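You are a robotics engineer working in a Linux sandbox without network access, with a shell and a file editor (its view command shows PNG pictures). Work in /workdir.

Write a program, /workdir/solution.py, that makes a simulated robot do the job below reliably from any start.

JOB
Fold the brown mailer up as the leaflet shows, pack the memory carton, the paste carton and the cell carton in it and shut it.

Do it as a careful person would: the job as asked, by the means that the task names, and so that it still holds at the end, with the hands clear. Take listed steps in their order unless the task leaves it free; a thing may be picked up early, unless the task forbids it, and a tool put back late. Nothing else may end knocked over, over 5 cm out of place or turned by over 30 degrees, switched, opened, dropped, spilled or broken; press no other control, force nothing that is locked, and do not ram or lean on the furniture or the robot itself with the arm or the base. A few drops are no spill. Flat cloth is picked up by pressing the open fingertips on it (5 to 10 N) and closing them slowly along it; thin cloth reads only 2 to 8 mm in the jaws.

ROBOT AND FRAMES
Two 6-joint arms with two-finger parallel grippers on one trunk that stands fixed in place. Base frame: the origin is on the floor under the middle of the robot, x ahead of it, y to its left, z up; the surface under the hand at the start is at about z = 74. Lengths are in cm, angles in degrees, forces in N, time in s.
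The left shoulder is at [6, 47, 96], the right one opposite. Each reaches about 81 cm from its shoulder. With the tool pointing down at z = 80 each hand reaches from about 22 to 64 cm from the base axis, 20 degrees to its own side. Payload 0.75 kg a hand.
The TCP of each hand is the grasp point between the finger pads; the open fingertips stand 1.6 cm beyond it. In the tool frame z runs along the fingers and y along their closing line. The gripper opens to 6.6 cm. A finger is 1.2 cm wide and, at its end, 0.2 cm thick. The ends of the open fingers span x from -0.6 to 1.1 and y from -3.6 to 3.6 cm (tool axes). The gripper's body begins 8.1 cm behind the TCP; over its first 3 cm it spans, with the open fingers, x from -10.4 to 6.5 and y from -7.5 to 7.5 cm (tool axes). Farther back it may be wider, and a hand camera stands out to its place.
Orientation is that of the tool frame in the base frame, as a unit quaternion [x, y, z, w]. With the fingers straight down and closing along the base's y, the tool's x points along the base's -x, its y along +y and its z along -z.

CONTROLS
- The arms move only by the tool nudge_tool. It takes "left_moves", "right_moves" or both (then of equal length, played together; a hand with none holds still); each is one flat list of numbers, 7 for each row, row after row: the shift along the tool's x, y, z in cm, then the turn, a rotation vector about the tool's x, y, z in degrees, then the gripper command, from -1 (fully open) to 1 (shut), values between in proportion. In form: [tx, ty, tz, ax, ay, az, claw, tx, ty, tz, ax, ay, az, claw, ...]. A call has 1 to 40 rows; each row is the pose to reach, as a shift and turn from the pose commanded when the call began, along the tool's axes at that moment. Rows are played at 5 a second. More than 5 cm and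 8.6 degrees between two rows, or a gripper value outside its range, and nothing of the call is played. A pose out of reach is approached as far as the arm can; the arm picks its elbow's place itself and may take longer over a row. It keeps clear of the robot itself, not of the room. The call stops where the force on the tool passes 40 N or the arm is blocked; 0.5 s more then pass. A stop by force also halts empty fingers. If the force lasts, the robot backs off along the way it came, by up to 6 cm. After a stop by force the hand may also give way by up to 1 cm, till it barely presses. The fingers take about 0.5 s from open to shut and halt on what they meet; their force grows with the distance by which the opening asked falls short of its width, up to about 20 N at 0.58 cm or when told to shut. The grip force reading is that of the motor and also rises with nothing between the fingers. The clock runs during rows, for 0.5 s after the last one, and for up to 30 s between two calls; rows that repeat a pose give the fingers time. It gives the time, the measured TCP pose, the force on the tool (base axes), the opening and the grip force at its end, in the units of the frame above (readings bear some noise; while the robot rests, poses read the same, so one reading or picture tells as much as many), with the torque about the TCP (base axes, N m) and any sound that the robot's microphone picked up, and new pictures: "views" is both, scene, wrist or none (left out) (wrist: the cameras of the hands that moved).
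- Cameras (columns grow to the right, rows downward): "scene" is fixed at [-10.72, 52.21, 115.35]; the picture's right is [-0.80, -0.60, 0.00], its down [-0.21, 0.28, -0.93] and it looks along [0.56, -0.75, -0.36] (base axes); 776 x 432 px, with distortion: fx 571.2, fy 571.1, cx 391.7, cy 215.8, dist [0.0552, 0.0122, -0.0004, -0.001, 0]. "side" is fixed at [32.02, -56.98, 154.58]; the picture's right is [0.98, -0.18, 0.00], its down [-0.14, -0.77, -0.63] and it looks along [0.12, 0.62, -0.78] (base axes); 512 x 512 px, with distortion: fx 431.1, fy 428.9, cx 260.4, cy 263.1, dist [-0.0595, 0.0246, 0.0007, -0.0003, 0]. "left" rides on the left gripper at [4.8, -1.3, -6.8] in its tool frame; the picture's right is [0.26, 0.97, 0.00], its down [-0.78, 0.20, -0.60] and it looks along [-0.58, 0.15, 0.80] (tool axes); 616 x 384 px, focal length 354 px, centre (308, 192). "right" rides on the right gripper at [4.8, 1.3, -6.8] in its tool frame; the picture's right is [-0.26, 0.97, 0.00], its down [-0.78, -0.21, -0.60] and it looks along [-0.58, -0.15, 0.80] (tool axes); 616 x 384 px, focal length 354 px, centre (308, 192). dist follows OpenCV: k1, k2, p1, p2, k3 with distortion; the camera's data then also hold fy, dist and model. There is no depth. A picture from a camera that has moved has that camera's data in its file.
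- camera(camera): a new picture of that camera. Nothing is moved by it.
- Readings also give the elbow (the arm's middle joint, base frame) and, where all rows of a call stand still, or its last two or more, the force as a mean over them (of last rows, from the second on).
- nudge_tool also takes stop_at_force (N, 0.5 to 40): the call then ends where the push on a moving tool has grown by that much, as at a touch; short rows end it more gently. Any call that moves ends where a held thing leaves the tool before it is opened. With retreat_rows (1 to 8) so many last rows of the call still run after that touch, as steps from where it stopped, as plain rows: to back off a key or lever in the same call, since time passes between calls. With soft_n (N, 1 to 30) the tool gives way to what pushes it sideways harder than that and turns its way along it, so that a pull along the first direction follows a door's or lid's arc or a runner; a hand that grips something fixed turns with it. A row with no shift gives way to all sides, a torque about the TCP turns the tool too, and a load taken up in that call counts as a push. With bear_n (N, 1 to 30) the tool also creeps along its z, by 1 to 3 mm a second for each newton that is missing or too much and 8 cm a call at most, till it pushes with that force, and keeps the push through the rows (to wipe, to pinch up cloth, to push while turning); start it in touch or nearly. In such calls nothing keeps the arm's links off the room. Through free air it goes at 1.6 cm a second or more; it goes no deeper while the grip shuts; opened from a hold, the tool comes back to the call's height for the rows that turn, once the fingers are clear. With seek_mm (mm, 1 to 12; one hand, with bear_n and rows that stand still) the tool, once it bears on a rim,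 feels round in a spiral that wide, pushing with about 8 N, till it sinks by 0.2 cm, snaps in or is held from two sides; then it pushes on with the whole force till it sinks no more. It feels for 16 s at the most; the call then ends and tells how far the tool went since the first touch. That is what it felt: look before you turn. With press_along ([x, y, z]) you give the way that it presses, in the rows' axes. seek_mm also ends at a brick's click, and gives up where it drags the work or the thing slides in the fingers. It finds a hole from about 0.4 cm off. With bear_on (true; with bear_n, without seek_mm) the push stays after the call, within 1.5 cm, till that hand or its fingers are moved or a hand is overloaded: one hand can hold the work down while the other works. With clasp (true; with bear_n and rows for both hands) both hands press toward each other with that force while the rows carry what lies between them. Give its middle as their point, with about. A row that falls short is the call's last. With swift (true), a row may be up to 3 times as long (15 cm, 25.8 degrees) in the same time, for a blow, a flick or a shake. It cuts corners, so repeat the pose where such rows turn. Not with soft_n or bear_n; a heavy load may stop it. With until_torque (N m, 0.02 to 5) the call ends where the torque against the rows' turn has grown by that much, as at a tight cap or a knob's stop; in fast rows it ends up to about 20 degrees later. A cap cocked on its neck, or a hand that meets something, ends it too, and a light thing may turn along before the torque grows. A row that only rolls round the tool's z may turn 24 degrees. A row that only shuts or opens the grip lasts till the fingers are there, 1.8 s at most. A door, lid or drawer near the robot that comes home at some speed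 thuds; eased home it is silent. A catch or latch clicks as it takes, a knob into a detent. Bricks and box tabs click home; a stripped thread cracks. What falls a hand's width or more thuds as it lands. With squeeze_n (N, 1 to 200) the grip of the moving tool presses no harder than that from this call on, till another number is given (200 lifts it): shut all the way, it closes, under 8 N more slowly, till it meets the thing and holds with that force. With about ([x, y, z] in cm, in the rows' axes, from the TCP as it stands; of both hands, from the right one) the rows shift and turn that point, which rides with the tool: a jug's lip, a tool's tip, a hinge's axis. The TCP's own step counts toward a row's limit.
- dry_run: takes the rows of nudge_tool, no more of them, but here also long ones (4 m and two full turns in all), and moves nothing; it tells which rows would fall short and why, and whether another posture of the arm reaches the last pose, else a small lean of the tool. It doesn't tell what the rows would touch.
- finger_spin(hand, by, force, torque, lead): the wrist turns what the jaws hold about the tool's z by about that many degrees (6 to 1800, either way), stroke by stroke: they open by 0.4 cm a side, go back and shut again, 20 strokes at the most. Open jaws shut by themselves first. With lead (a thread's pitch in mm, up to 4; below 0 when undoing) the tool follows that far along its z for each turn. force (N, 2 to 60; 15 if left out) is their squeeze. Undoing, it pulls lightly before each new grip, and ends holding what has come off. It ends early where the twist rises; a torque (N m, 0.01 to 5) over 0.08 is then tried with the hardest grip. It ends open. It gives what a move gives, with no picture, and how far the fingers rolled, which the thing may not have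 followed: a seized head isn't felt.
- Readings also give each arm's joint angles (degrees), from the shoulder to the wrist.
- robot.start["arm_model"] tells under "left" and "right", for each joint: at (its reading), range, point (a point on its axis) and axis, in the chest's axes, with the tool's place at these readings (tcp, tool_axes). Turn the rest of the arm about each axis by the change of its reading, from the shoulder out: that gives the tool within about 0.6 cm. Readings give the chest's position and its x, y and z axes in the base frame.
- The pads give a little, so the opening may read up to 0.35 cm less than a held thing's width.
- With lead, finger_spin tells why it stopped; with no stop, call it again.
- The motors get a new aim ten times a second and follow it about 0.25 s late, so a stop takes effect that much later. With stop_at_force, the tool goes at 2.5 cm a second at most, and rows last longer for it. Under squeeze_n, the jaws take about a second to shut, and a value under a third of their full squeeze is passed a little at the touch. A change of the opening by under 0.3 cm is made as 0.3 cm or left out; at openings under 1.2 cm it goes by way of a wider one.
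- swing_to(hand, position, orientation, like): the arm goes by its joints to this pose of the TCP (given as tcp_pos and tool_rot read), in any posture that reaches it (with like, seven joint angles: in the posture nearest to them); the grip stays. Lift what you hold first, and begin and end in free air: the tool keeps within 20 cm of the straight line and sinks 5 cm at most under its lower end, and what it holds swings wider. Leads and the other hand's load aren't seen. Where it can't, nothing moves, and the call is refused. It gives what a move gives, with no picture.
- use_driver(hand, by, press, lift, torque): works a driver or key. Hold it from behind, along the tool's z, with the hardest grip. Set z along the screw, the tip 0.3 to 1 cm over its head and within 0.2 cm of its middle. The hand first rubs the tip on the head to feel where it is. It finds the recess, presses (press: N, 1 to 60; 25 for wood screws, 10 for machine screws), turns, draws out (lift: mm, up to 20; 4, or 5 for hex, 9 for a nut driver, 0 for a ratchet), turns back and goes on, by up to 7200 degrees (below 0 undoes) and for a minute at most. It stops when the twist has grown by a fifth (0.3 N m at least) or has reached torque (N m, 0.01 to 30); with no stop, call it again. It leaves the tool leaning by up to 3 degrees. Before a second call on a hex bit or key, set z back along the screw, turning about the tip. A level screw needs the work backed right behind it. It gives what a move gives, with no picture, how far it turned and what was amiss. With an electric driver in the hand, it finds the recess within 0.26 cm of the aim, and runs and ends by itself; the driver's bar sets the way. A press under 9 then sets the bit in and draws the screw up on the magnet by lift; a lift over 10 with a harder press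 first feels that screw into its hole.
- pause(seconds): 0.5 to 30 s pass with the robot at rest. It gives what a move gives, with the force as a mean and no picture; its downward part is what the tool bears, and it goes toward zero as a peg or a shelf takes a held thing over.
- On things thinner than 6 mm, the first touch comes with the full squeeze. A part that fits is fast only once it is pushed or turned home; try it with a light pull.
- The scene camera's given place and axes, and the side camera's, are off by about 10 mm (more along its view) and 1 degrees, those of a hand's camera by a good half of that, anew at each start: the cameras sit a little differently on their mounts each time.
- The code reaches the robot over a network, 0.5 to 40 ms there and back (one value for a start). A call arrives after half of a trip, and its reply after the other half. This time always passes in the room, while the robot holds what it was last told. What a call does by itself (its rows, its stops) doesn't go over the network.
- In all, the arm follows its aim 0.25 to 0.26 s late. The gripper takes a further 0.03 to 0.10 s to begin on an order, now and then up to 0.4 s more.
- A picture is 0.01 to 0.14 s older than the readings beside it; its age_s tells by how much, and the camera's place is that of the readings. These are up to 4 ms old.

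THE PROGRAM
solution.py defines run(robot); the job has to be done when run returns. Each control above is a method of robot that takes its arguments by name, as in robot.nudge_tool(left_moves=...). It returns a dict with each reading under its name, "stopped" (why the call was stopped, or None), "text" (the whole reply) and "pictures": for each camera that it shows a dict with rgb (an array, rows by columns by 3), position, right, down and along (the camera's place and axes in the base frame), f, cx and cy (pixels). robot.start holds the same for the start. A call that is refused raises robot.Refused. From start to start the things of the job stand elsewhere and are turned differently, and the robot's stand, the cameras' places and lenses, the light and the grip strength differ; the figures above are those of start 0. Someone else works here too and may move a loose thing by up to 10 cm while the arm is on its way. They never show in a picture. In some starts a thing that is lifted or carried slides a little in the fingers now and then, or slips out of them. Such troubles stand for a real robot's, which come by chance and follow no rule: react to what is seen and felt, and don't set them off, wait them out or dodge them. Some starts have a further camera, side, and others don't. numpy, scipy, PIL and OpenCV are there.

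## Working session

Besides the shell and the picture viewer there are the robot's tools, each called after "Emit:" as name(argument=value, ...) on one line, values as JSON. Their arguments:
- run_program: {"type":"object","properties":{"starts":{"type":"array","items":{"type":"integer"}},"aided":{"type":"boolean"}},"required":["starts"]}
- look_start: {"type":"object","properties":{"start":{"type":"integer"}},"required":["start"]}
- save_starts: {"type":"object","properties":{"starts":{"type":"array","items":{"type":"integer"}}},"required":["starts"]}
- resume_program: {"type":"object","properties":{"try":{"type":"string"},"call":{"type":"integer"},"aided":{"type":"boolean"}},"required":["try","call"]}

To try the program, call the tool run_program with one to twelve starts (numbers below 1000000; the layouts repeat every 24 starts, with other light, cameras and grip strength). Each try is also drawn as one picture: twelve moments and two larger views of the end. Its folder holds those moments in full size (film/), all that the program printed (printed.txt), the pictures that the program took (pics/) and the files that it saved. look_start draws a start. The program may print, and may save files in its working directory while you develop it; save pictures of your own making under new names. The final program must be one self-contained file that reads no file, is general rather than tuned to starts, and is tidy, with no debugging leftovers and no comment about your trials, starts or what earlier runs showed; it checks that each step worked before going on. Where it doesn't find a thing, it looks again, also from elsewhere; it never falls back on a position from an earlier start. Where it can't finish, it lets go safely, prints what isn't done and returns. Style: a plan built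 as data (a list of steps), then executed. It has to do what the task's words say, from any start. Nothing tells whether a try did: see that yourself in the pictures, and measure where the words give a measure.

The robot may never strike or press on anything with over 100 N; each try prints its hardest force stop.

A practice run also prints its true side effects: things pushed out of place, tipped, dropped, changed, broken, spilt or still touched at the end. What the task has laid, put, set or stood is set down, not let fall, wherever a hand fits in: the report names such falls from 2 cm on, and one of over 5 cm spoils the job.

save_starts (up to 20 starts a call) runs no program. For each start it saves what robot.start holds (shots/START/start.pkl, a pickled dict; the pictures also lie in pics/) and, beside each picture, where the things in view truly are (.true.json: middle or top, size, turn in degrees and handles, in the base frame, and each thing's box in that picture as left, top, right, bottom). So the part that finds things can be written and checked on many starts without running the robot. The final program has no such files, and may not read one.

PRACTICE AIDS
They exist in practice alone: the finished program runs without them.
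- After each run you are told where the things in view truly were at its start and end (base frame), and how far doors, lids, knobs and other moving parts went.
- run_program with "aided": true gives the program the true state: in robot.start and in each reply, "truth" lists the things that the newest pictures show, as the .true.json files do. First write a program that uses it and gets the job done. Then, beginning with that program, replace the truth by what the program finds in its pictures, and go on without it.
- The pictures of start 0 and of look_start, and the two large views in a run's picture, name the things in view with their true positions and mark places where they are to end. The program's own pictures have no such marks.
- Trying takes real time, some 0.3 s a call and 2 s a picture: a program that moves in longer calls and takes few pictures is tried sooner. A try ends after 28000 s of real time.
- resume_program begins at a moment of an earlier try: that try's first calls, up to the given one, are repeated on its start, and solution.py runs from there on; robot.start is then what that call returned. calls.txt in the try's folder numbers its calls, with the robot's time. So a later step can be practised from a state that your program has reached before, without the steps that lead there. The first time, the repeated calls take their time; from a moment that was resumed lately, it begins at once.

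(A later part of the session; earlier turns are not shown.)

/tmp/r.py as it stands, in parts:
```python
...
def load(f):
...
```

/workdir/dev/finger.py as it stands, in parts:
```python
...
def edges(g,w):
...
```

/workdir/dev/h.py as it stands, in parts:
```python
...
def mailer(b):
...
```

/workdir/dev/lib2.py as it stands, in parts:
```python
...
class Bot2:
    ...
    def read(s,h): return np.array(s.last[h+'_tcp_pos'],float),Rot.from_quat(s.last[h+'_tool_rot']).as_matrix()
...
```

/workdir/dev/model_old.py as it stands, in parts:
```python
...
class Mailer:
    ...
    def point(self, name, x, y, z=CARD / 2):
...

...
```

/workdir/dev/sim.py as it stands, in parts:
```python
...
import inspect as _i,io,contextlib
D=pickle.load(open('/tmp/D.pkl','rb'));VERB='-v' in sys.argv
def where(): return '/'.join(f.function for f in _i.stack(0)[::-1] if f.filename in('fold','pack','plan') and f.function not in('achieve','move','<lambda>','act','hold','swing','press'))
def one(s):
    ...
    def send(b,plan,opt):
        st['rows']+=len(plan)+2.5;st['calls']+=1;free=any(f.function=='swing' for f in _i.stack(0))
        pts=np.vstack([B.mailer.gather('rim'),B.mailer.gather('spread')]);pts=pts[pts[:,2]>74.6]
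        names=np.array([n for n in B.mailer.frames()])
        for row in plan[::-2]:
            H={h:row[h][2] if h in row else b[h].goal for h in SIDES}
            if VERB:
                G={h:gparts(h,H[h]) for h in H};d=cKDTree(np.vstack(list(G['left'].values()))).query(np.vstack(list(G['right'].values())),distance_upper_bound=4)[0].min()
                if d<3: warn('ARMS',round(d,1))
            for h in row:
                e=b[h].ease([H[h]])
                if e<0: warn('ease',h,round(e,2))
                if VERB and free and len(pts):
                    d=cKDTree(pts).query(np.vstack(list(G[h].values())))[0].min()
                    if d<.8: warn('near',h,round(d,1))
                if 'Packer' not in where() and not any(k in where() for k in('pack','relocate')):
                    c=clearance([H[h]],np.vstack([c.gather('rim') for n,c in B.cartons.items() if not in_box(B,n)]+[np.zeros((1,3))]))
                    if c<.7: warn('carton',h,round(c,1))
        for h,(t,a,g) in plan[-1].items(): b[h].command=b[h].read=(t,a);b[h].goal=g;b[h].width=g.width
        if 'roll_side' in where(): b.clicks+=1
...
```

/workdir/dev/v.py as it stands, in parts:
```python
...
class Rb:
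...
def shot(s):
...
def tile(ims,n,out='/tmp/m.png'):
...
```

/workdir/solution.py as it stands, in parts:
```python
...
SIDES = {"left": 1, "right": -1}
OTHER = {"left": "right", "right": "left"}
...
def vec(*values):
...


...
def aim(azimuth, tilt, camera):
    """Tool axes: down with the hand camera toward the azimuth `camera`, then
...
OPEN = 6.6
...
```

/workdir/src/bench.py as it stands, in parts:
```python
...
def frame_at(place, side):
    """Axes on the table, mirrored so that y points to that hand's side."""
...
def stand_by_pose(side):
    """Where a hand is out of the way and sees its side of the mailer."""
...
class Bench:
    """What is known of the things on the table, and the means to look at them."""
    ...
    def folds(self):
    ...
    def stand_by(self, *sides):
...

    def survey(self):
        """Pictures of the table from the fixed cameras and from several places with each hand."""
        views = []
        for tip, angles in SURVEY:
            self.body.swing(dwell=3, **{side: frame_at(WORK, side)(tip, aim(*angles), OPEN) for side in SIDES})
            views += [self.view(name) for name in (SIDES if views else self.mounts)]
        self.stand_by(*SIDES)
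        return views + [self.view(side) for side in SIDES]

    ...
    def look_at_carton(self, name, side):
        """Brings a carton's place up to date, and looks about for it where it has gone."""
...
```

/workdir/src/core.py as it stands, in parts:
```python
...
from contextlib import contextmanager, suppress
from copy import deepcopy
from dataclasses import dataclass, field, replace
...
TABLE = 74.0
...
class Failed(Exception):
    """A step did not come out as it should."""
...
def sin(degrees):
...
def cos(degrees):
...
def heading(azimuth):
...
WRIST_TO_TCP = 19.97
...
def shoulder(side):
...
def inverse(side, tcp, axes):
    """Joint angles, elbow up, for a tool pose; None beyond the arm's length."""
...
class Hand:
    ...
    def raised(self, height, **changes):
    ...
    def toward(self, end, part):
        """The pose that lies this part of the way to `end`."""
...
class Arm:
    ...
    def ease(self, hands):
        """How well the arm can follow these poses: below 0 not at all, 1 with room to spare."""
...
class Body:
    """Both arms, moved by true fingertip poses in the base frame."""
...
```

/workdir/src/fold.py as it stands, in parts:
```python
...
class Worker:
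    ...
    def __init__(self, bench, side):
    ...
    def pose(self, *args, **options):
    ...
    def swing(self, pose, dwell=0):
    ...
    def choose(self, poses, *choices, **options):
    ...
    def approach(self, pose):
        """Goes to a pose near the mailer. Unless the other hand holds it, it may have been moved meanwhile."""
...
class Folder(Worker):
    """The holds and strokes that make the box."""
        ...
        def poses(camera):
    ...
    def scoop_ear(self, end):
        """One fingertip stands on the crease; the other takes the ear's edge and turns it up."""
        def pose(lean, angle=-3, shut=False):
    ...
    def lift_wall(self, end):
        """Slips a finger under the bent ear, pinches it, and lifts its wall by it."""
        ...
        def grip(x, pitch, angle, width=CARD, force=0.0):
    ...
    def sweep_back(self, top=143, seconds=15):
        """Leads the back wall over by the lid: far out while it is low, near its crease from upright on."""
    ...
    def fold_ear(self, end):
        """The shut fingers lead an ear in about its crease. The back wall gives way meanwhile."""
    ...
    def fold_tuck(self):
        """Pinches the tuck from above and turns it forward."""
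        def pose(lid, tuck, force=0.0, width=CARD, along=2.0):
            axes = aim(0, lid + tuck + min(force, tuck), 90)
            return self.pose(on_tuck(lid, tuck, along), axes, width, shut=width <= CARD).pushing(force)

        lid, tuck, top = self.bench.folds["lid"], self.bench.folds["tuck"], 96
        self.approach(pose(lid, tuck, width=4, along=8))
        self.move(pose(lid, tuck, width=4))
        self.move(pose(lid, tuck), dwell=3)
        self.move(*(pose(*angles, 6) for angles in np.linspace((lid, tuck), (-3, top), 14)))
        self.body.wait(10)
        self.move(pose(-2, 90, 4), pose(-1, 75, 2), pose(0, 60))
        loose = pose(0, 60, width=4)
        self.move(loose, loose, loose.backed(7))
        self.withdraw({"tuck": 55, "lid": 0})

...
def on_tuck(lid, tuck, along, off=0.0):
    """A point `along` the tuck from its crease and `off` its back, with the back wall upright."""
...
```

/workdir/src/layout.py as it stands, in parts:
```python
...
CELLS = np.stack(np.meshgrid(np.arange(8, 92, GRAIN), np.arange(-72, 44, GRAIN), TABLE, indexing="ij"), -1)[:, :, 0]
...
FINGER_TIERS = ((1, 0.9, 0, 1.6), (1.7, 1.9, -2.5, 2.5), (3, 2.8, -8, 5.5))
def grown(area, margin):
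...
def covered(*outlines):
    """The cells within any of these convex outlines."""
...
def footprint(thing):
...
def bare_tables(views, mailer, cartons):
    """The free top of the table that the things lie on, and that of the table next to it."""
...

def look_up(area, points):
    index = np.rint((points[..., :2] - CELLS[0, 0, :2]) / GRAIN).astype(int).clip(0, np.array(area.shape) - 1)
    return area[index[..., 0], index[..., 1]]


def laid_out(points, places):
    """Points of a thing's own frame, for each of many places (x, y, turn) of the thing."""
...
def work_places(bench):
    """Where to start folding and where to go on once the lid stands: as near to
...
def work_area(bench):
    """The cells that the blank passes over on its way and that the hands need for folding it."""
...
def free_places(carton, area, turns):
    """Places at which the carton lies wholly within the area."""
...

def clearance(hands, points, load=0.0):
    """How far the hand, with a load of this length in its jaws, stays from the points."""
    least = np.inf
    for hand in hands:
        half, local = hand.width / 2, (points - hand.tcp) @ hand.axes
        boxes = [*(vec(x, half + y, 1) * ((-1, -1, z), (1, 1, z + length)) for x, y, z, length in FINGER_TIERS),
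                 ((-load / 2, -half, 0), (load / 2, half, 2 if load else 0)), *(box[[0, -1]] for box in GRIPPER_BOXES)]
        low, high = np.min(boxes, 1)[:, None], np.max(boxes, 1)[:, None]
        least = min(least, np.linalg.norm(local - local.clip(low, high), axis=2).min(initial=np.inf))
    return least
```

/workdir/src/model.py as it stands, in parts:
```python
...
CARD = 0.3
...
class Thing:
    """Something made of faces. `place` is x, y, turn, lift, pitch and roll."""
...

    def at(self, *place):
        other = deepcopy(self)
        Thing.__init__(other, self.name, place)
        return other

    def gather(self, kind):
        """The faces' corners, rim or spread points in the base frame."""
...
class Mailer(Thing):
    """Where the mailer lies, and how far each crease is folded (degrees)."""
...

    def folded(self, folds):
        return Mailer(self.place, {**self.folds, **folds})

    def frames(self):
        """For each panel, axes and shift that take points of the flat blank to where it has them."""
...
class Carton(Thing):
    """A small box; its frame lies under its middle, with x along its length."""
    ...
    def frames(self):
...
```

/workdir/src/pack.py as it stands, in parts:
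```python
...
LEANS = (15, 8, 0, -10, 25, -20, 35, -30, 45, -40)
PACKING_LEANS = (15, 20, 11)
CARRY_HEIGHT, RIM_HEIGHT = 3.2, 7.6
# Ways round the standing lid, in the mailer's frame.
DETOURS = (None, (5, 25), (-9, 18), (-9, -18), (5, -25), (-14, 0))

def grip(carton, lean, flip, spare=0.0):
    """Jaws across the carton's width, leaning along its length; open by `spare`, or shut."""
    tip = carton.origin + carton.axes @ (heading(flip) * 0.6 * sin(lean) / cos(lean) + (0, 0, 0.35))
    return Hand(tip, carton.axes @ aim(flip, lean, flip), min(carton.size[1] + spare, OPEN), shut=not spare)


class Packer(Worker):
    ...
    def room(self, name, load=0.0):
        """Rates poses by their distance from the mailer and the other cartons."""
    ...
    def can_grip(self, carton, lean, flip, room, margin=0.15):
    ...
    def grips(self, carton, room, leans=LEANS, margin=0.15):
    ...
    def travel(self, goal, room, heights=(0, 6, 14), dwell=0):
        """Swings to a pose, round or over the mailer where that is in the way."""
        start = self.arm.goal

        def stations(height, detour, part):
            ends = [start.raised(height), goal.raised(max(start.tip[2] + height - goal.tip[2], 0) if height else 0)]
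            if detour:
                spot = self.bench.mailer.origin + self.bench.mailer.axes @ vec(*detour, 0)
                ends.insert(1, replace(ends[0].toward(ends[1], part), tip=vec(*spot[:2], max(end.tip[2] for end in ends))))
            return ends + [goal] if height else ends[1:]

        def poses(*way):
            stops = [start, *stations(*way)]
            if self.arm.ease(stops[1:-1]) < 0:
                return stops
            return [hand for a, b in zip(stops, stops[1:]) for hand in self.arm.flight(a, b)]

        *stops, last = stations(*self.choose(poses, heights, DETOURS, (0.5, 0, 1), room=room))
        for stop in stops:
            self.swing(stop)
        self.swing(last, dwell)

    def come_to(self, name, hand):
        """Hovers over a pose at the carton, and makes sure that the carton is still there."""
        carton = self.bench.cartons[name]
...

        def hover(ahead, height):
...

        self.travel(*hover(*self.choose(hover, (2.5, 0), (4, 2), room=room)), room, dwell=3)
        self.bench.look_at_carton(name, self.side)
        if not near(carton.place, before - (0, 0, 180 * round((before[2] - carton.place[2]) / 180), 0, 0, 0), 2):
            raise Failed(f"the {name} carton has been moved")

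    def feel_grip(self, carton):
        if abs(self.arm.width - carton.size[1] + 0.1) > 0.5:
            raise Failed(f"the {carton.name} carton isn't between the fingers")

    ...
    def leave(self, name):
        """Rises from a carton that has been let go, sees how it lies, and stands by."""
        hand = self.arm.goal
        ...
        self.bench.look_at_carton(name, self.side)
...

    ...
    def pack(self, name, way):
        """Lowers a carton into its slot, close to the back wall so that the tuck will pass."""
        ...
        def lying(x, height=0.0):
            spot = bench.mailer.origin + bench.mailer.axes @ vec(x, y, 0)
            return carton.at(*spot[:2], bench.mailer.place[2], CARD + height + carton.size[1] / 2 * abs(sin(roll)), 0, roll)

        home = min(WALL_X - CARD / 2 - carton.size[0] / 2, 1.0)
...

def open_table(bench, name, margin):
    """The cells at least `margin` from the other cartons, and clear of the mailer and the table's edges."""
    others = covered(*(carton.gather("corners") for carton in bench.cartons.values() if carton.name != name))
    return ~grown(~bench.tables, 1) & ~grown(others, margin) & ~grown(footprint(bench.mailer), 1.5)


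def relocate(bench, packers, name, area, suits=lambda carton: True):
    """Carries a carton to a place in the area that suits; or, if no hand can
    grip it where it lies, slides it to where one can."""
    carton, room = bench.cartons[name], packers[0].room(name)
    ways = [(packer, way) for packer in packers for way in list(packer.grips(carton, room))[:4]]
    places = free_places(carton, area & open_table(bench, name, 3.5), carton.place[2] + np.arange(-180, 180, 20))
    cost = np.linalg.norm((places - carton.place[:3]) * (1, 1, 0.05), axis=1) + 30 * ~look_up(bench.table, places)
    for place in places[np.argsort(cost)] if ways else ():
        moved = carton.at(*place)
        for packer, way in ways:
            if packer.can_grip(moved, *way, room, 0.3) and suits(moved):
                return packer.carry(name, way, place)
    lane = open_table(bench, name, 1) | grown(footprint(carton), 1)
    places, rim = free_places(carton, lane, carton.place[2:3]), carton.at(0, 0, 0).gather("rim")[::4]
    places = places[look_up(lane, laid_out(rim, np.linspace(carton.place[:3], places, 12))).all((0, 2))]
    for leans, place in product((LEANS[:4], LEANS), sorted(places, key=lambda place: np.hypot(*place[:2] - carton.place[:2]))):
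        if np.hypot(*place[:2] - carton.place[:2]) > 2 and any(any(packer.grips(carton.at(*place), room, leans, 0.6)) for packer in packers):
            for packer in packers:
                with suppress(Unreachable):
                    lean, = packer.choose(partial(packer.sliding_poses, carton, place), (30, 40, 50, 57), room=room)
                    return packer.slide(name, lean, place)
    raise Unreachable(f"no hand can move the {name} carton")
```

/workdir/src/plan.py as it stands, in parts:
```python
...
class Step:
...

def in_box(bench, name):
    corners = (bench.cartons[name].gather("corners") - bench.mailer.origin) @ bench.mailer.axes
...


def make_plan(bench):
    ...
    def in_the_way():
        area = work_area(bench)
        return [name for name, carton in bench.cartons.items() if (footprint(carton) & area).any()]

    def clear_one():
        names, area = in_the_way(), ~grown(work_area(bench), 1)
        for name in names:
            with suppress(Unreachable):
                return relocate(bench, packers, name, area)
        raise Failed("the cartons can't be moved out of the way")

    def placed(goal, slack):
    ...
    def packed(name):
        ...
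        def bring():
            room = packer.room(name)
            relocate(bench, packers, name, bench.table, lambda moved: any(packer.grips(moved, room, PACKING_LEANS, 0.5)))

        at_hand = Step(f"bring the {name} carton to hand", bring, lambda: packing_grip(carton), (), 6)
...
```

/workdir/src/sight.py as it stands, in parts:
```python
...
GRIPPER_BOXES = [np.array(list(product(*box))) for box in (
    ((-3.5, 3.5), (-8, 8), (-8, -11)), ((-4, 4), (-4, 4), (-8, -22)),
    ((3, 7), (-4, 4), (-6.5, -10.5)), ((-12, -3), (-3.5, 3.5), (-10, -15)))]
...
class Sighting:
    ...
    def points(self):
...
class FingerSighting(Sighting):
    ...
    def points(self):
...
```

```bash
cd /workdir; cat > /tmp/a.py <<'E'
exec(open('/workdir/dev/v.py').read())
d,T=shot(20);b=Body(Rb(d))
M=Mailer((42,-10,0),{'back wall':90,'front wall':90,**{f'{s} {n}':90 for s in SIDES for n in('front ear','back ear','outer wall','wall top','inner wall')}})
for n,(y,roll) in SLOTS.items():
 for flip in(0,180):
  for lean in((15,12,8,4) if flip==0 else (-15,-20,-25,-30)):
    o=f'{n} {flip} {lean}: '
    for x,z in((-2,7.6),(.5,7.6),(.5,0)):
        c=Carton(n,(42+x,-10+y,0,.3+z,0,roll));h=grip(c,lean,flip);q=inverse('right',h.tcp,h.axes)
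        P=M.gather('rim');P=np.vstack([P]+[(np.mgrid[6:21:.5,-7.5:7.6:.5,.15:.2].reshape(3,-1).T)@M.frames()['lid'][0].T+M.frames()['lid'][1]])
        o+=f"{q[[2,3,4,5]].round()} e{b['right'].ease([h]):.1f} c{clearance([h],P):.1f} | "
    print(o)
E
python3 /tmp/a.py
```

```text
memory 0 15: [  89.  -22.   61. -118.] e1.0 c2.2 | [  84.  -22.   62. -121.] e1.0 c0.4 | [  85.  -24.   53. -116.] e1.0 c0.1 | 
memory 0 12: [  86.  -19.   63. -120.] e1.0 c2.2 | [  81.  -19.   65. -123.] e1.0 c0.1 | [  83.  -21.   56. -120.] e1.0 c0.0 | 
memory 0 8: [  83.  -15.   67. -124.] e1.0 c1.6 | [  78.  -15.   69. -126.] e1.0 c0.0 | [  80.  -16.   59. -124.] e1.0 c0.0 | 
memory 0 4: [  80.  -12.   70. -127.] e1.0 c1.0 | [  75.  -12.   73. -129.] e1.0 c0.0 | [  76.  -12.   63. -127.] e1.0 c0.0 | 
memory 180 -15: [ 87. -22.  61.  62.] e1.0 c0.0 | [ 83. -22.  63.  59.] e1.0 c0.0 | [ 84. -24.  54.  63.] e1.0 c0.0 | 
memory 180 -20: [ 91. -28.  58.  67.] e1.0 c0.2 | [ 87. -27.  59.  64.] e1.0 c0.0 | [ 88. -30.  50.  69.] e1.0 c0.0 | 
memory 180 -25: [ 94. -34.  55.  73.] e1.0 c1.1 | [ 90. -33.  55.  69.] e1.0 c0.1 | [ 91. -38.  47.  77.] e1.0 c0.0 | 
memory 180 -30: [ 98. -41.  52.  80.] e1.0 c2.3 | [ 94. -40.  52.  76.] e1.0 c0.9 | [ 94. -46.  45.  85.] e1.0 c0.0 | 
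paste 0 15: [  88.  -15.   51. -118.] e1.0 c2.6 | [  84.  -15.   53. -122.] e1.0 c1.2 | [  85.  -17.   43. -118.] e1.0 c0.2 | 
paste 0 12: [  86.  -12.   54. -122.] e1.0 c2.5 | [  81.  -11.   56. -125.] e1.0 c0.7 | [  83.  -13.   46. -122.] e1.0 c0.0 | 
paste 0 8: [  83.   -7.   57. -126.] e1.0 c1.8 | [  78.   -7.   60. -129.] e1.0 c0.7 | [  80.   -8.   50. -127.] e1.0 c0.0 | 
paste 0 4: [  80.   -3.   61. -129.] e1.0 c1.1 | [  75.   -3.   64. -132.] e1.0 c0.3 | [  77.   -4.   54. -131.] e1.0 c0.0 | 
paste 180 -15: [ 87. -15.  52.  61.] e1.0 c0.1 | [ 82. -14.  53.  58.] e1.0 c0.0 | [ 84. -17.  44.  61.] e1.0 c0.0 | 
paste 180 -20: [ 91. -22.  48.  67.] e1.0 c1.0 | [ 86. -21.  49.  64.] e1.0 c0.2 | [ 88. -25.  40.  69.] e1.0 c0.0 | 
paste 180 -25: [ 94. -30.  45.  75.] e1.0 c2.0 | [ 90. -28.  46.  71.] e1.0 c1.0 | [ 91. -34.  37.  79.] e1.0 c0.0 | 
paste 180 -30: [ 97. -38.  43.  84.] e1.0 c3.0 | [ 93. -37.  43.  79.] e1.0 c1.8 | [ 93. -45.  36.  90.] e1.0 c0.0 | 
cell 0 15: [  89.   -7.   40. -121.] e1.0 c2.3 | [  85.   -6.   42. -124.] e1.0 c0.4 | [  86.   -8.   32. -122.] e1.0 c0.1 | 
cell 0 12: [  87.   -3.   43. -125.] e1.0 c2.2 | [  82.   -2.   45. -128.] e1.0 c0.1 | [  84.   -2.   35. -128.] e1.0 c0.0 | 
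cell 0 8: [  85.    2.   47. -130.] e1.0 c1.6 | [  79.    3.   49. -133.] e1.0 c0.0 | [  81.    3.   40. -133.] e1.0 c0.0 | 
cell 0 4: [  82.    6.   51. -134.] e1.0 c1.0 | [  76.    6.   54. -136.] e1.0 c0.0 | [  78.    7.   45. -138.] e1.0 c0.0 | 
cell 180 -15: [88. -7. 41. 58.] e1.0 c0.0 | [83. -6. 43. 55.] e1.0 c0.0 | [85. -7. 33. 57.] e1.0 c0.0 | 
cell 180 -20: [ 91. -16.  37.  67.] e1.0 c0.1 | [ 87. -14.  38.  63.] e1.0 c0.0 | [ 88. -18.  29.  67.] e1.0 c0.0 | 
cell 180 -25: [ 94. -26.  34.  77.] e1.0 c1.1 | [ 90. -23.  35.  72.] e1.0 c0.1 | [ 91. -31.  26.  81.] e1.0 c0.0 | 
cell 180 -30: [ 96. -38.  32.  89.] e1.0 c2.3 | [ 92. -35.  32.  84.] e1.0 c0.9 | [ 93. -46.  25.  97.] e1.0 c0.0 | 
```

```bash
cd /workdir; python3 - <<'E'
p='/workdir/src/layout.py';s=open(p).read()
a=s.index('def clearance')
s=s[:a]+'''def clearance(hands, points, load=0.0):
    """How far the hand, with a flat load of this length in its jaws, stays from the points."""
    least = np.inf
    for hand in hands:
        fingers = [vec(x, hand.width / 2 + y, 1) * ((-1, -1, z), (1, 1, z + length)) for x, y, z, length in FINGER_TIERS]
        boxes = np.array(fingers + [box[[0, -1]] for box in GRIPPER_BOXES])
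        local, off = (points - hand.tcp) @ hand.axes, points - hand.tip
        gaps = np.linalg.norm(local - local.clip(boxes.min(1)[:, None], boxes.max(1)[:, None]), axis=2).min(0)
        if load:
            gaps = np.minimum(gaps, np.maximum(np.hypot(*off[:, :2].T) - load / 2 - 0.5, np.abs(off[:, 2] - 0.55) - 0.9))
        least = min(least, gaps.min(initial=np.inf))
    return least
'''
open(p,'w').write(s)
p='/workdir/src/pack.py';s=open(p).read()
s=s.replace('PACKING_LEANS = (15, 20, 11)','PACKING_LEANS = (15, 12, 18)')
s=s.replace('''        self.travel(*hover(*self.choose''','''        self.bench.step_aside(OTHER[self.side])
        self.travel(*hover(*self.choose''')
s=s.replace('''        self.bench.look_at_carton(name, self.side)
        self.travel(stand_by_pose(self.side), self.room(name))
''','''        self.bench.look_at_carton(name, self.side)
        self.retire(name)

    def retire(self, name):
        self.travel(stand_by_pose(self.side), self.room(name))
        self.bench.stand_by(OTHER[self.side])
''')
s=s.replace('''        bench.look_at_carton(name, self.side)
        self.travel(stand_by_pose(self.side), self.room(name))
''','''        bench.look_at_carton(name, self.side)
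        self.retire(name)
''')
s=s.replace('"""Rises from a carton that has been let go, sees how it lies, and stands by."""','"""Rises from a carton that has been let go, and sees how it lies."""')
open(p,'w').write(s)
p='/workdir/src/bench.py';s=open(p).read()
s=s.replace('''    def survey(self):''','''    def step_aside(self, side):
        """Leaves the whole table to the other hand."""
        self.body.swing(**{side: frame_at((0, 0, 0), side)((36, 40, 24), aim(-90, 15, 140), OPEN)})

    def survey(self):''')
open(p,'w').write(s)
E
sed -i 's/if d<3: warn/if d<2.3: warn/' dev/sim.py
time OMP_NUM_THREADS=1 python3 dev/sim.py -v 20 8
```

```text
20 [ 42. -10.] 792s 301c 186p cpu79 lcarry:m(15,0)>[42,22,9] lcarry:c(15,180)>[56,9,107] lcarry:m(15,0)>[35,10,89] rpack:m(18,0) lcarry:p(45,180)>[40,6,190] rpack:p(15,180) lcarry:c(15,180)>[40,8,207] rpack:c(18,180) [shut_lid/withdraw near right 0.2] 
8 [ 38. -10.] 816s 313c 199p cpu96 lcarry:m(15,0)>[38,22,6] lcarry:p(15,180)>[54,20,103] lcarry:m(15,0)>[34,12,46] rpack:m(18,0) lcarry:p(15,180)>[40,8,83] rpack:p(15,0) lcarry:c(45,0)>[41,8,-143] rpack:c(18,180) [shut_lid/withdraw near right 0.3] 
real	1m38.496s
user	2m50.451s
sys	0m6.271s
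```

```bash
cd /workdir; time OMP_NUM_THREADS=1 timeout 570 python3 dev/sim.py | cut -c1-700
```

```text
r0 [ 37.5 -10. ] 284s 148c 28p cpu80 lcarry:m(15,180)>[56,12,81] rslide:p40>[40,15,9] rslide:p40>[38,14,9] rslide:p30>[36,12,9] rslide:p30>[35,14,9] rslide:p30>[34,12,9] rslide:p30>[32,10,9] rcarry:p(-30,180)>[64,-27,49] rslide:c40>[52,4,1] rslide:c30>[50,3,1] rslide:c30>[48,4,1] rslide:c30>[50,3,1] rslide:c30>[48,4,1] rslide:c30>[50,3,1] FAILED move the cartons out of the way 
1 [ 42. -10.] 870s 349c 196p cpu53 rslide:m30>[35,10,108] rcarry:m(25,0)>[38,-42,188] rslide:p50>[44,15,97] rslide:p50>[42,14,97] rslide:p40>[41,12,97] rslide:p40>[40,14,97] rslide:p40>[38,12,97] rcarry:p(35,0)>[64,-34,37] rpack:m(15,0) rpack:p(15,0) lslide:c30>[58,14,95] lcarry:c(15,180)>[40,8,75] rpack:c(15,0) 
2 [ 41. -10.] 932s 403c 184p cpu100 lcarry:m(15,0)>[58,15,0] rcarry:p(15,0)>[65,-32,64] rslide:c40>[52,6,125] rslide:c40>[50,4,125] rslide:c30>[48,3,125] rslide:c30>[47,2,125] rslide:c30>[46,0,125] rslide:c30>[44,2,125] rslide:c30>[42,3,125] rslide:c30>[41,4,125] rslide:c30>[40,6,125] rslide:c30>[38,4,125] rcarry:c(15,0)>[47,-42,165] [<genexpr>/<genexpr>/sweep_back carton right 0.2] lcarry:m(15,0)>[40,8,40] rpack:m(15,0) rpack:p(15,0) [recover/let_go carton right 0.0] rpack:p(15,0) rpack:p(15,0) rpack:p(15,0) rpack:p(15,0) rpack:p(15,0) FAILED pack the paste carton Trouble with 'pack the paste carton': the right arm can't reach [39.2 -9.7 82.2].
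r3 [ 39. -12.] 834s 337c 215p cpu49 lcarry:m(15,0)>[58,20,51] lcarry:c(15,0)>[40,22,3] lcarry:m(15,0)>[40,8,31] rpack:m(15,0) lslide:p30>[54,14,45] lcarry:p(0,180)>[40,8,25] rpack:p(18,0) lcarry:c(15,0)>[35,10,43] rpack:c(15,0) 
4 [ 42. -10.] 834s 342c 177p cpu33 lcarry:m(15,0)>[59,14,-5] lcarry:p(15,180)>[29,9,92] rslide:c40>[50,6,69] rcarry:c(45,0)>[74,-26,29] lcarry:m(15,0)>[40,8,35] rpack:m(15,0) rpack:p(15,0) rcarry:c(45,0)>[66,-26,49] rpack:c(15,0) [recover/let_go carton right 0.0] rpack:c(15,0) rpack:c(15,0) rpack:c(15,0) rpack:c(15,0) rpack:c(15,0) FAILED pack the cell carton Trouble with 'pack the cell carton': the right arm can't reach [40.2 -5.7 82.6].
5 [ 42. -10.] 280s 144c 28p cpu63 lslide:m30>[54,14,74] lcarry:m(15,180)>[59,14,114] rslide:p30>[38,10,157] rslide:p30>[36,9,157] rslide:p30>[35,8,157] rslide:p30>[34,9,157] rslide:p30>[32,8,157] rslide:p30>[30,9,157] rslide:p30>[32,8,157] rslide:p30>[30,9,157] rslide:p30>[32,8,157] rslide:p30>[30,9,157] rslide:p30>[32,8,157] rslide:p30>[30,9,157] FAILED move the cartons out of the way 
6 [41.5 -7. ] 89s 46c 39p cpu3 lcarry:m(15,0)>[40,26,177] lcarry:c(15,180)>[56,18,95] FAILED bend up the back ear Trouble with 'bend up the back ear': the right arm can't reach [ 49.5 -15.1  74.3].
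7 [ 34. -14.] 756s 306c 181p cpu20 rcarry:m(15,0)>[53,-50,178] rcarry:p(15,0)>[68,-39,52] rcarry:c(15,0)>[64,-50,75] rpack:m(15,0) rpack:p(15,0) [recover/let_go carton right 0.0] rpack:p(15,0) rpack:p(15,0) rpack:p(15,0) rpack:p(15,0) rpack:p(15,0) FAILED pack the paste carton Trouble with 'pack the paste carton': the right arm can't reach [40.2 -9.7 82.2].
8 [ 38. -10.] 816s 313c 199p cpu91 lcarry:m(15,0)>[38,22,6] lcarry:p(15,180)>[54,20,103] lcarry:m(15,0)>[34,12,46] rpack:m(18,0) lcarry:p(15,180)>[40,8,83] rpack:p(15,0) lcarry:c(45,0)>[41,8,-143] rpack:c(18,180) 
9 [ 42. -10.] 767s 295c 190p cpu25 rcarry:m(8,180)>[32,-46,89] rcarry:p(-10,180)>[56,-46,-1] lcarry:c(15,180)>[56,9,108] rpack:m(15,0) rpack:p(15,180) lcarry:c(15,180)>[40,6,188] rpack:c(15,180) 
10 [ 42. -10.] 951s 415c 197p cpu104 rslide:p40>[47,9,108] rslide:p40>[46,10,108] rslide:p40>[44,9,108] rslide:p30>[42,8,108] rslide:p30>[41,6,108] rcarry:p(-30,180)>[71,-27,28] rslide:c30>[48,3,151] rslide:c30>[47,2,151] rslide:c30>[46,0,151] rslide:c30>[44,-2,151] rcarry:c(25,180)>[70,-36,171] lslide:m30>[53,12,62] lcarry:m(15,180)>[40,8,82] rpack:m(15,0) rcarry:p(-30,180)>[66,-27,48] rpack:p(15,0) [recover/let_go carton right 0.0] rpack:p(15,0) rpack:p(15,0) rpack:p(15,0) rpack:p(15,0) rpack:p(15,0) FAILED pack the paste carton Trouble with 'pack the paste carton': the right arm can't reach [40.2 -9.7 82.2].
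11 [ 39. -10.] 747s 290c 208p cpu19 rcarry:m(15,0)>[30,-44,198] rcarry:p(15,0)>[35,-51,41] rcarry:c(15,0)>[68,-46,54] rpack:m(15,0) rpack:p(15,0) rpack:c(15,0) FAILED bend the tuck Trouble with 'bend the tuck': the right arm can't reach [ 47.2 -10.   98.4].
12 [ 42. -10.] 825s 349c 174p cpu83 rslide:m40>[42,10,133] rslide:m30>[41,9,133] rslide:m30>[40,8,133] rslide:m30>[38,9,133] rslide:m30>[36,8,133] rslide:m30>[35,6,133] rcarry:m(15,0)>[53,-42,173] lcarry:p(35,180)>[59,8,172] lcarry:c(15,0)>[56,16,-4] [fold_ear carton left 0.6] rpack:m(15,0) lcarry:p(25,180)>[40,6,192] [<genexpr>/recover/let_go carton left 0.0] lcarry:p(25,180)>[40,6,192] lcarry:p(25,180)>[40,6,192] lcarry:p(25,180)>[40,6,192] lcarry:p(25,180)>[40,6,192] lcarry:p(25,180)>[40,6,192] FAILED pack the paste carton Trouble with 'bring the paste carton to hand': the left arm can't reach [39.8  6.1 77.6].
13 [ 38. -10.] 791s 332c 185p cpu46 lcarry:m(0,0)>[36,22,171] rcarry:p(35,0)>[70,-26,49] lcarry:c(45,180)>[62,4,130] lcarry:m(15,0)>[36,6,191] rpack:m(15,180) rcarry:p(35,0)>[66,-26,49] rpack:p(18,0) [recover/let_go carton right 0.0] rpack:p(18,0) rpack:p(18,0) rpack:p(18,0) rpack:p(18,0) rpack:p(18,0) FAILED pack the paste carton Trouble with 'pack the paste carton': the right arm can't reach [40.2 -9.7 82.2].
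14 [ 42. -10.] 700s 281c 155p cpu70 rslide:m50>[53,9,24] lcarry:m(25,0)>[58,9,4] lcarry:p(15,0)>[62,16,-8] rcarry:c(45,0)>[70,-27,44] lcarry:m(25,0)>[40,8,-96] [<genexpr>/recover/let_go carton left 0.0] lcarry:m(25,0)>[40,8,-96] lcarry:m(25,0)>[40,8,-96] lcarry:m(25,0)>[40,8,-96] lcarry:m(25,0)>[40,8,-96] lcarry:m(25,0)>[40,8,-96] FAILED pack the memory carton Trouble with 'bring the memory carton to hand': the left arm can't reach [39.5  7.2 77.6].
r15 [ 41. -10.] 798s 301c 197p cpu23 rslide:m30>[50,-4,167] rcarry:m(15,180)>[58,-50,207] rcarry:p(8,0)>[30,-50,-17] rcarry:c(15,0)>[41,-52,164] rpack:m(15,0) rpack:p(15,180) rpack:c(15,0) 
16 [ 42. -10.] 771s 303c 198p cpu81 lcarry:p(15,0)>[46,24,97] lcarry:m(15,0)>[30,12,94] rpack:m(15,0) lcarry:p(15,0)>[38,9,77] rpack:p(15,0) lcarry:c(15,180)>[40,8,214] rpack:c(15,180) 
17 [ 42. -10.] 944s 392c 187p cpu89 rslide:m30>[35,14,146] rslide:m30>[34,12,146] rslide:m30>[32,10,146] rslide:m30>[30,9,146] rslide:m30>[32,8,146] rslide:m30>[30,6,146] rcarry:m(15,0)>[29,-40,106] lcarry:p(15,180)>[56,10,107] rcarry:c(25,0)>[70,-32,45] [fold_ear carton left 0.6] rpack:m(15,0) lcarry:p(15,180)>[40,8,207] rpack:p(15,180) rcarry:c(25,0)>[68,-32,45] rpack:c(15,0) [recover/let_go carton right 0.0] rpack:c(15,0) rpack:c(15,0) rpack:c(15,0) rpack:c(15,0) rpack:c(15,0) FAILED pack the cell carton Trouble with 'pack the cell carton': the right arm can't reach [40.2 -5.7 82.6].
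18 [ 39. -12.] 758s 310c 188p cpu31 rcarry:m(8,180)>[65,-34,245] rcarry:p(-10,180)>[64,-45,10] rslide:c30>[52,-8,105] rcarry:c(15,0)>[70,-51,25] rpack:m(15,180) [recover/let_go carton right 0.0] rpack:m(15,180) rpack:m(15,180) rpack:m(15,180) rpack:m(15,180) rpack:m(15,180) FAILED pack the memory carton Trouble with 'pack the memory carton': the right arm can't reach [ 40.2 -14.   82.7].
real	9m30.026s
user	0m0.460s
sys	0m0.589s
```

```bash
cd /workdir; cat > /tmp/a.py <<'E'
exec(open('/workdir/dev/v.py').read())
D=pickle.load(open('/tmp/D.pkl','rb'));ims=[]
for s in('r0','r3','r15','r21',1,2,5,10):
    B,V,T=D[s];th=[B.mailer,*B.cartons.values()];B.table,B.tables=bare_tables(V,th[0],th[1:]);B.flat_place,B.box_place=work_places(B)
    w=work_area(B)
    im=np.zeros((*w.shape,3),np.uint8);im[...,1]=80*B.table+80*B.tables;im[w,0]=255
    for t in th[1:]+[B.mailer.at(*B.flat_place)]: im[footprint(t),2]=255
    for h in SIDES: im[np.abs(np.linalg.norm((CELLS-shoulder(h))[...,:2],axis=2)-60)<.3]=255
    im[(CELLS[...,0]%10==0)&(CELLS[...,1]%10==0)]=(0,255,255)
    im=cv2.resize(im[::-1,::-1].copy(),None,fx=1.5,fy=1.5,interpolation=0);cv2.putText(im,str(s),(3,16),0,.6,(255,255,255),2);ims.append(im)
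tile(ims,4)
E
python3 /tmp/a.py
```

```text
(no output)
```

View /tmp/m.png

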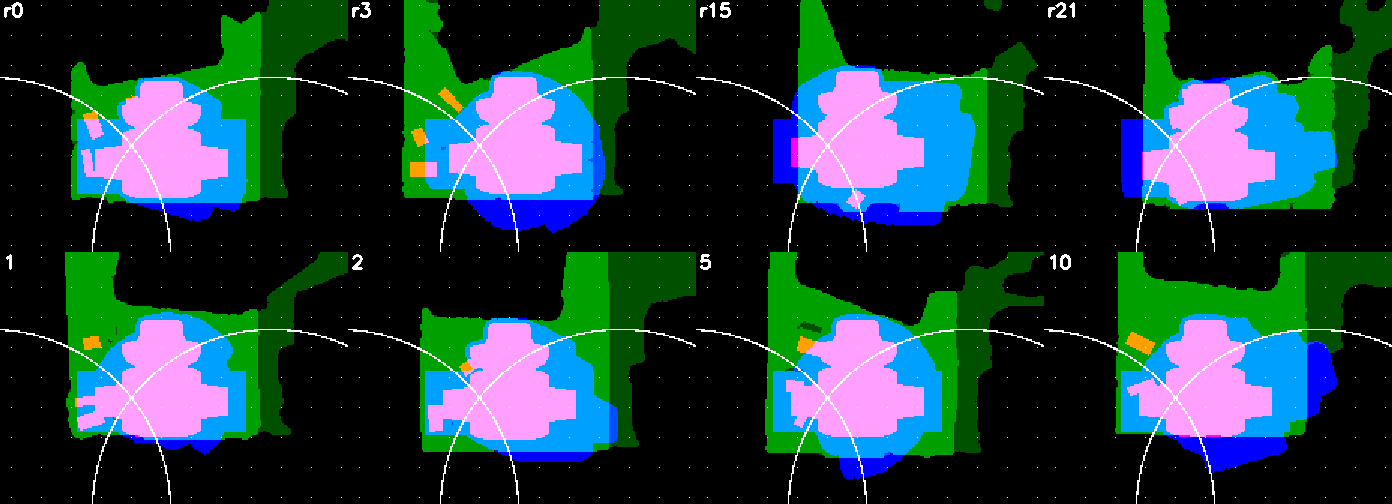

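```bash
cd /workdir; python3 - <<'E'
p='/workdir/src/pack.py';s=open(p).read()
a=s.index('def open_table')
s=s[:a]+'''def open_table(bench, name, margin):
    """The cells at least `margin` from the other cartons, and clear of the mailer and the table's edges."""
    others = covered(*(carton.gather("corners") for carton in bench.cartons.values() if carton.name != name))
    return ~grown(~bench.tables, 0.5) & ~grown(others, margin) & ~grown(footprint(bench.mailer), 1.5)


def find_carry(bench, packers, carton, area, suits):
    """The handiest move that brings a carton to a place in the area that suits, if there is one."""
    room, options = packers[0].room(carton.name), []
    places = free_places(carton, area & open_table(bench, carton.name, 2.5), carton.place[2] + np.arange(-180, 180, 20))
    cost = np.linalg.norm((places - carton.place[:3]) * (1, 1, 0.04), axis=1) + 20 * ~look_up(bench.table, places)
    for packer in packers:
        for lean, flip in list(packer.grips(carton, room))[:4]:
            wrists = laid_out(-(WRIST_TO_TCP + 1.6) * sin(lean) * heading(flip)[None], places)[:, 0]
            within = np.linalg.norm(wrists - shoulder(packer.side)[:2], axis=1) < 58
            options += [(cost[k] + 0.3 * abs(lean - 15), packer, (lean, flip), places[k]) for k in np.flatnonzero(within)]
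    for _, packer, way, place in sorted(options, key=lambda option: option[0]):
        moved = carton.at(*place)
        if packer.can_grip(moved, *way, room, 0.3) and suits(moved):
            return partial(packer.carry, carton.name, way, place)
    return None


def find_slide(bench, packers, carton):
    """The shortest slide that brings a carton to where a hand can grip it, if there is one."""
    room, lane = packers[0].room(carton.name), open_table(bench, carton.name, 1) | grown(footprint(carton), 1)
    places, rim = free_places(carton, lane, carton.place[2:3]), carton.at(0, 0, 0).gather("rim")[::4]
    places = places[look_up(lane, laid_out(rim, np.linspace(carton.place[:3], places, 12))).all((0, 2))]
    places = places[np.argsort(np.hypot(*(places - carton.place[:3])[:, :2].T))][:150]
    for leans, place, packer in product((LEANS[:4], LEANS), places, packers):
        if any(packer.grips(carton.at(*place), room, leans, 0.7)):
            with suppress(Unreachable):
                lean, = packer.choose(partial(packer.sliding_poses, carton, place), (30, 40, 50, 57), room=room)
                return partial(packer.slide, carton.name, lean, place)
    return None


def find_move(bench, packers, name, area, suits=lambda carton: True):
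    """A move that brings a carton to a place in the area that suits, or else nearer to a hand that can."""
    carton, room = bench.cartons[name], packers[0].room(name)
    idle = [packer for packer in packers if not any(packer.grips(carton, room))]
    if len(idle) == len(packers):
        return find_slide(bench, packers, carton)
    move = find_carry(bench, packers, carton, area, suits)
    if move or not idle:
        return move
    return find_carry(bench, packers, carton, bench.table & within_reach(idle[0].side, 68),
                      lambda moved: any(idle[0].grips(moved, room, LEANS[:5], 0.6)))
'''
s=s.replace('''DETOURS = (None, (5, 25), (-9, 18), (-9, -18), (5, -25), (-14, 0))''',
'''DETOURS = [[(x, y * sign) for x, y in spots] for spots in ([(5, 25)], [(-9, 18)], [(7, 27), (-7, 24)], [(-7, 24), (7, 27)])
           for sign in SIDES.values()]''')
a=s.index('        def stations(');b=s.index('        def poses(*way):')
s=s[:a]+'''        def stations(height, detour, part):
            first, last = start.raised(height), goal.raised(max(start.tip[2] + height - goal.tip[2], 0) if height else 0)
            level = max(first.tip[2], last.tip[2]) - TABLE
            between = [replace(first.toward(last, part), tip=self.bench.mailer.point(*spot, level)) for spot in detour]
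            return [first, *between, last, goal] if height else [*between, goal]

'''+s[b:]
s=s.replace('heights, DETOURS, (0.5, 0, 1), room=room','heights, [[], *DETOURS], (0.5, 0, 1), room=room')
s=s.replace('''            spot = bench.mailer.origin + bench.mailer.axes @ vec(x, y, 0)
            return carton.at(*spot[:2], bench.mailer.place[2], CARD + height + carton.size[1] / 2 * abs(sin(roll)), 0, roll)
''','''            return carton.at(*bench.mailer.point(x, y, 0)[:2], bench.mailer.place[2],
                             CARD + height + carton.size[1] / 2 * abs(sin(roll)), 0, roll)
''')
s=s.replace('''tip = carton.origin + carton.axes @ (heading(flip) * 0.6 * sin(lean) / cos(lean) + (0, 0, 0.35))''','''tip = carton.point(0.6 * cos(flip) * sin(lean) / cos(lean), 0, 0.35)''')
open(p,'w').write(s)
p='/workdir/src/model.py';s=open(p).read()
s=s.replace('''    def at(self, *place):
        other = deepcopy(self)
        Thing.__init__(other, self.name, place)
''','''    def point(self, *own):
        return self.origin + self.axes @ own

    def at(self, *place):
        """A likeness of the thing at another place."""
        other = copy(self)
        Thing.__init__(other, self.name, place)
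''')
s=s.replace('''    def folded(self, folds):''','''    def at(self, *place):
        return Mailer(place, self.folds)

    def folded(self, folds):''')
open(p,'w').write(s)
p='/workdir/src/core.py';s=open(p).read()
s=s.replace('import deepcopy','import copy');open(p,'w').write(s)
p='/workdir/src/layout.py';s=open(p).read()
s=s.replace('''def look_up(area''','''def within_reach(side, radius):
    return np.linalg.norm((CELLS - shoulder(side))[..., :2], axis=2) < radius


def look_up(area''')
open(p,'w').write(s)
p='/workdir/src/plan.py';s=open(p).read()
s=s.replace('''        names, area = in_the_way(), ~grown(work_area(bench), 1)
        for name in names:
            with suppress(Unreachable):
                return relocate(bench, packers, name, area)
        raise Failed("the cartons can't be moved out of the way")
''','''        area = ~grown(work_area(bench), 0.5)
        make_first(find_move(bench, packers, name, area) for name in in_the_way())
''')
s=s.replace('''        area = work_area(bench)
        return [name''','''        area = ~grown(~work_area(bench), 0.5)
        return [name''')
s=s.replace('''            relocate(bench, packers, name, bench.table, lambda moved: any(packer.grips(moved, room, PACKING_LEANS, 0.5)))
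''','''            make_first([find_move(bench, packers, name, within_reach("right", 68),
                                  lambda moved: any(packer.grips(moved, room, PACKING_LEANS, 0.5)))])
''')
s=s.replace('''def in_box(''','''def make_first(moves):
    move = next(filter(None, moves), None)
    if move is None:
        raise Failed("there is no way to move the carton")
    move()


def in_box(''')
open(p,'w').write(s)
p='/workdir/src/fold.py';s=open(p).read()
s=s.replace('''        self.approach(pose(lid, tuck, width=4, along=8))
        self.move(pose(lid, tuck, width=4))
''','''        self.approach(self.pose(on_tuck(lid, tuck, 7.3), aim(-35, 15, 90), 5))
        self.move(pose(lid, tuck, width=4))
''')
open(p,'w').write(s)
E
cat > /tmp/a.py <<'E'
exec(open('/workdir/dev/v.py').read())
d,T=shot(20)
worst=[1]
def send(b,plan,opt):
    for row in plan:
        for h in row: worst[0]=min(worst[0],b[h].ease([row[h][2]]))
    for h,(t,a,g) in plan[-1].items(): b[h].command=b[h].read=(t,a);b[h].goal=g;b[h].width=g.width
Body.send=send;Body.wait=lambda *a:0;Bench.view=Bench.track=lambda *a:None
def test(place,flat):
    B=Bench(Rb(d));B.mailer.place[:3]=place;L,R=Folder(B,'left'),Folder(B,'right');o=''
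    ops=dict(sb=lambda:R.scoop_ear('back'),sf=lambda:R.scoop_ear('front'),hf=L.press_floor,lb=lambda:R.lift_wall('back'),lf=lambda:R.lift_wall('front'),hs=L.press_side,bs=R.sweep_back) if flat else \
     dict(hs=L.press_side,fs=R.sweep_front,Lp=L.pinch_wall,Rp=R.pinch_wall,Lb=lambda:L.fold_ear('back'),Lf=lambda:L.fold_ear('front'),Rb=lambda:R.fold_ear('back'),Rf=lambda:R.fold_ear('front'),Ll=L.lift_side,Rl=R.lift_side,Lu=lambda:L.sweep_back(92,1),Ru=lambda:R.sweep_back(92,1),Lr=L.roll_side,Rr=R.roll_side,Ls=L.seat_side,Rs=R.seat_side,Lw=L.fold_wing,Rw=R.fold_wing,t=R.fold_tuck,sh=R.shut_lid)
    if not flat: B.folds.update({'back wall':86,'front wall':30})
    for n,f in ops.items():
        B.stand_by(*SIDES);worst[0]=1
        try: f()
        except Failed as e: worst[0]=-9
        if worst[0]<.25: o+=f'{n}{worst[0]:.1f} ' if worst[0]>-9 else n+'X '
    return o
for x in(33.5,35,37,40,42,44):
    print(x,' | '.join(f'{y}: '+test((x,y,0),1) for y in(-16,-14,-12,-10,-8,-6)))
for th in(-8,8): print(th,test((42,-10,th),1),'|',test((36,-10,th),1),'|',test((42,-10,th),0))
for x in(38,40,42,44):
    print(x,' | '.join(f'{y}: '+test((x,y,0),0) for y in(-14,-12,-10,-8,-6)))
E
time python3 /tmp/a.py
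```

```text
33.5 -16: lfX  | -14: lfX  | -12: lfX  | -10: lfX  | -8: lfX  | -6: lfX 
35 -16: lf0.2  | -14: lf0.1  | -12: lf0.1  | -10: lf0.1  | -8: lf0.1  | -6: lf0.1 
37 -16:  | -14:  | -12:  | -10:  | -8:  | -6: lf0.2 
40 -16:  | -14:  | -12:  | -10:  | -8:  | -6: sbX 
42 -16:  | -14:  | -12:  | -10:  | -8: sbX  | -6: sbX 
44 -16: hfX  | -14:  | -12:  | -10: sbX  | -8: sbX  | -6: sbX 
-8 lf0.2  | lb0.1 lfX  | 
8  | hf0.1  | Lr0.2 Lw0.2 
38 -14: fs-0.4 LrX Rr0.2  | -12: fs-0.4 Rr0.2  | -10: fs-0.4  | -8: fs-0.4  | -6: fs-0.4 
40 -14: LrX  | -12: Lr0.1  | -10:  | -8:  | -6: shX 
42 -14: LrX LsX  | -12: LrX  | -10:  | -8: shX  | -6: tX shX 
44 -14: LrX LsX  | -12: LrX  | -10: Lr0.0 shX  | -8: tX shX  | -6: tX shX 
real	0m44.175s
user	0m44.301s
sys	0m0.064s
```

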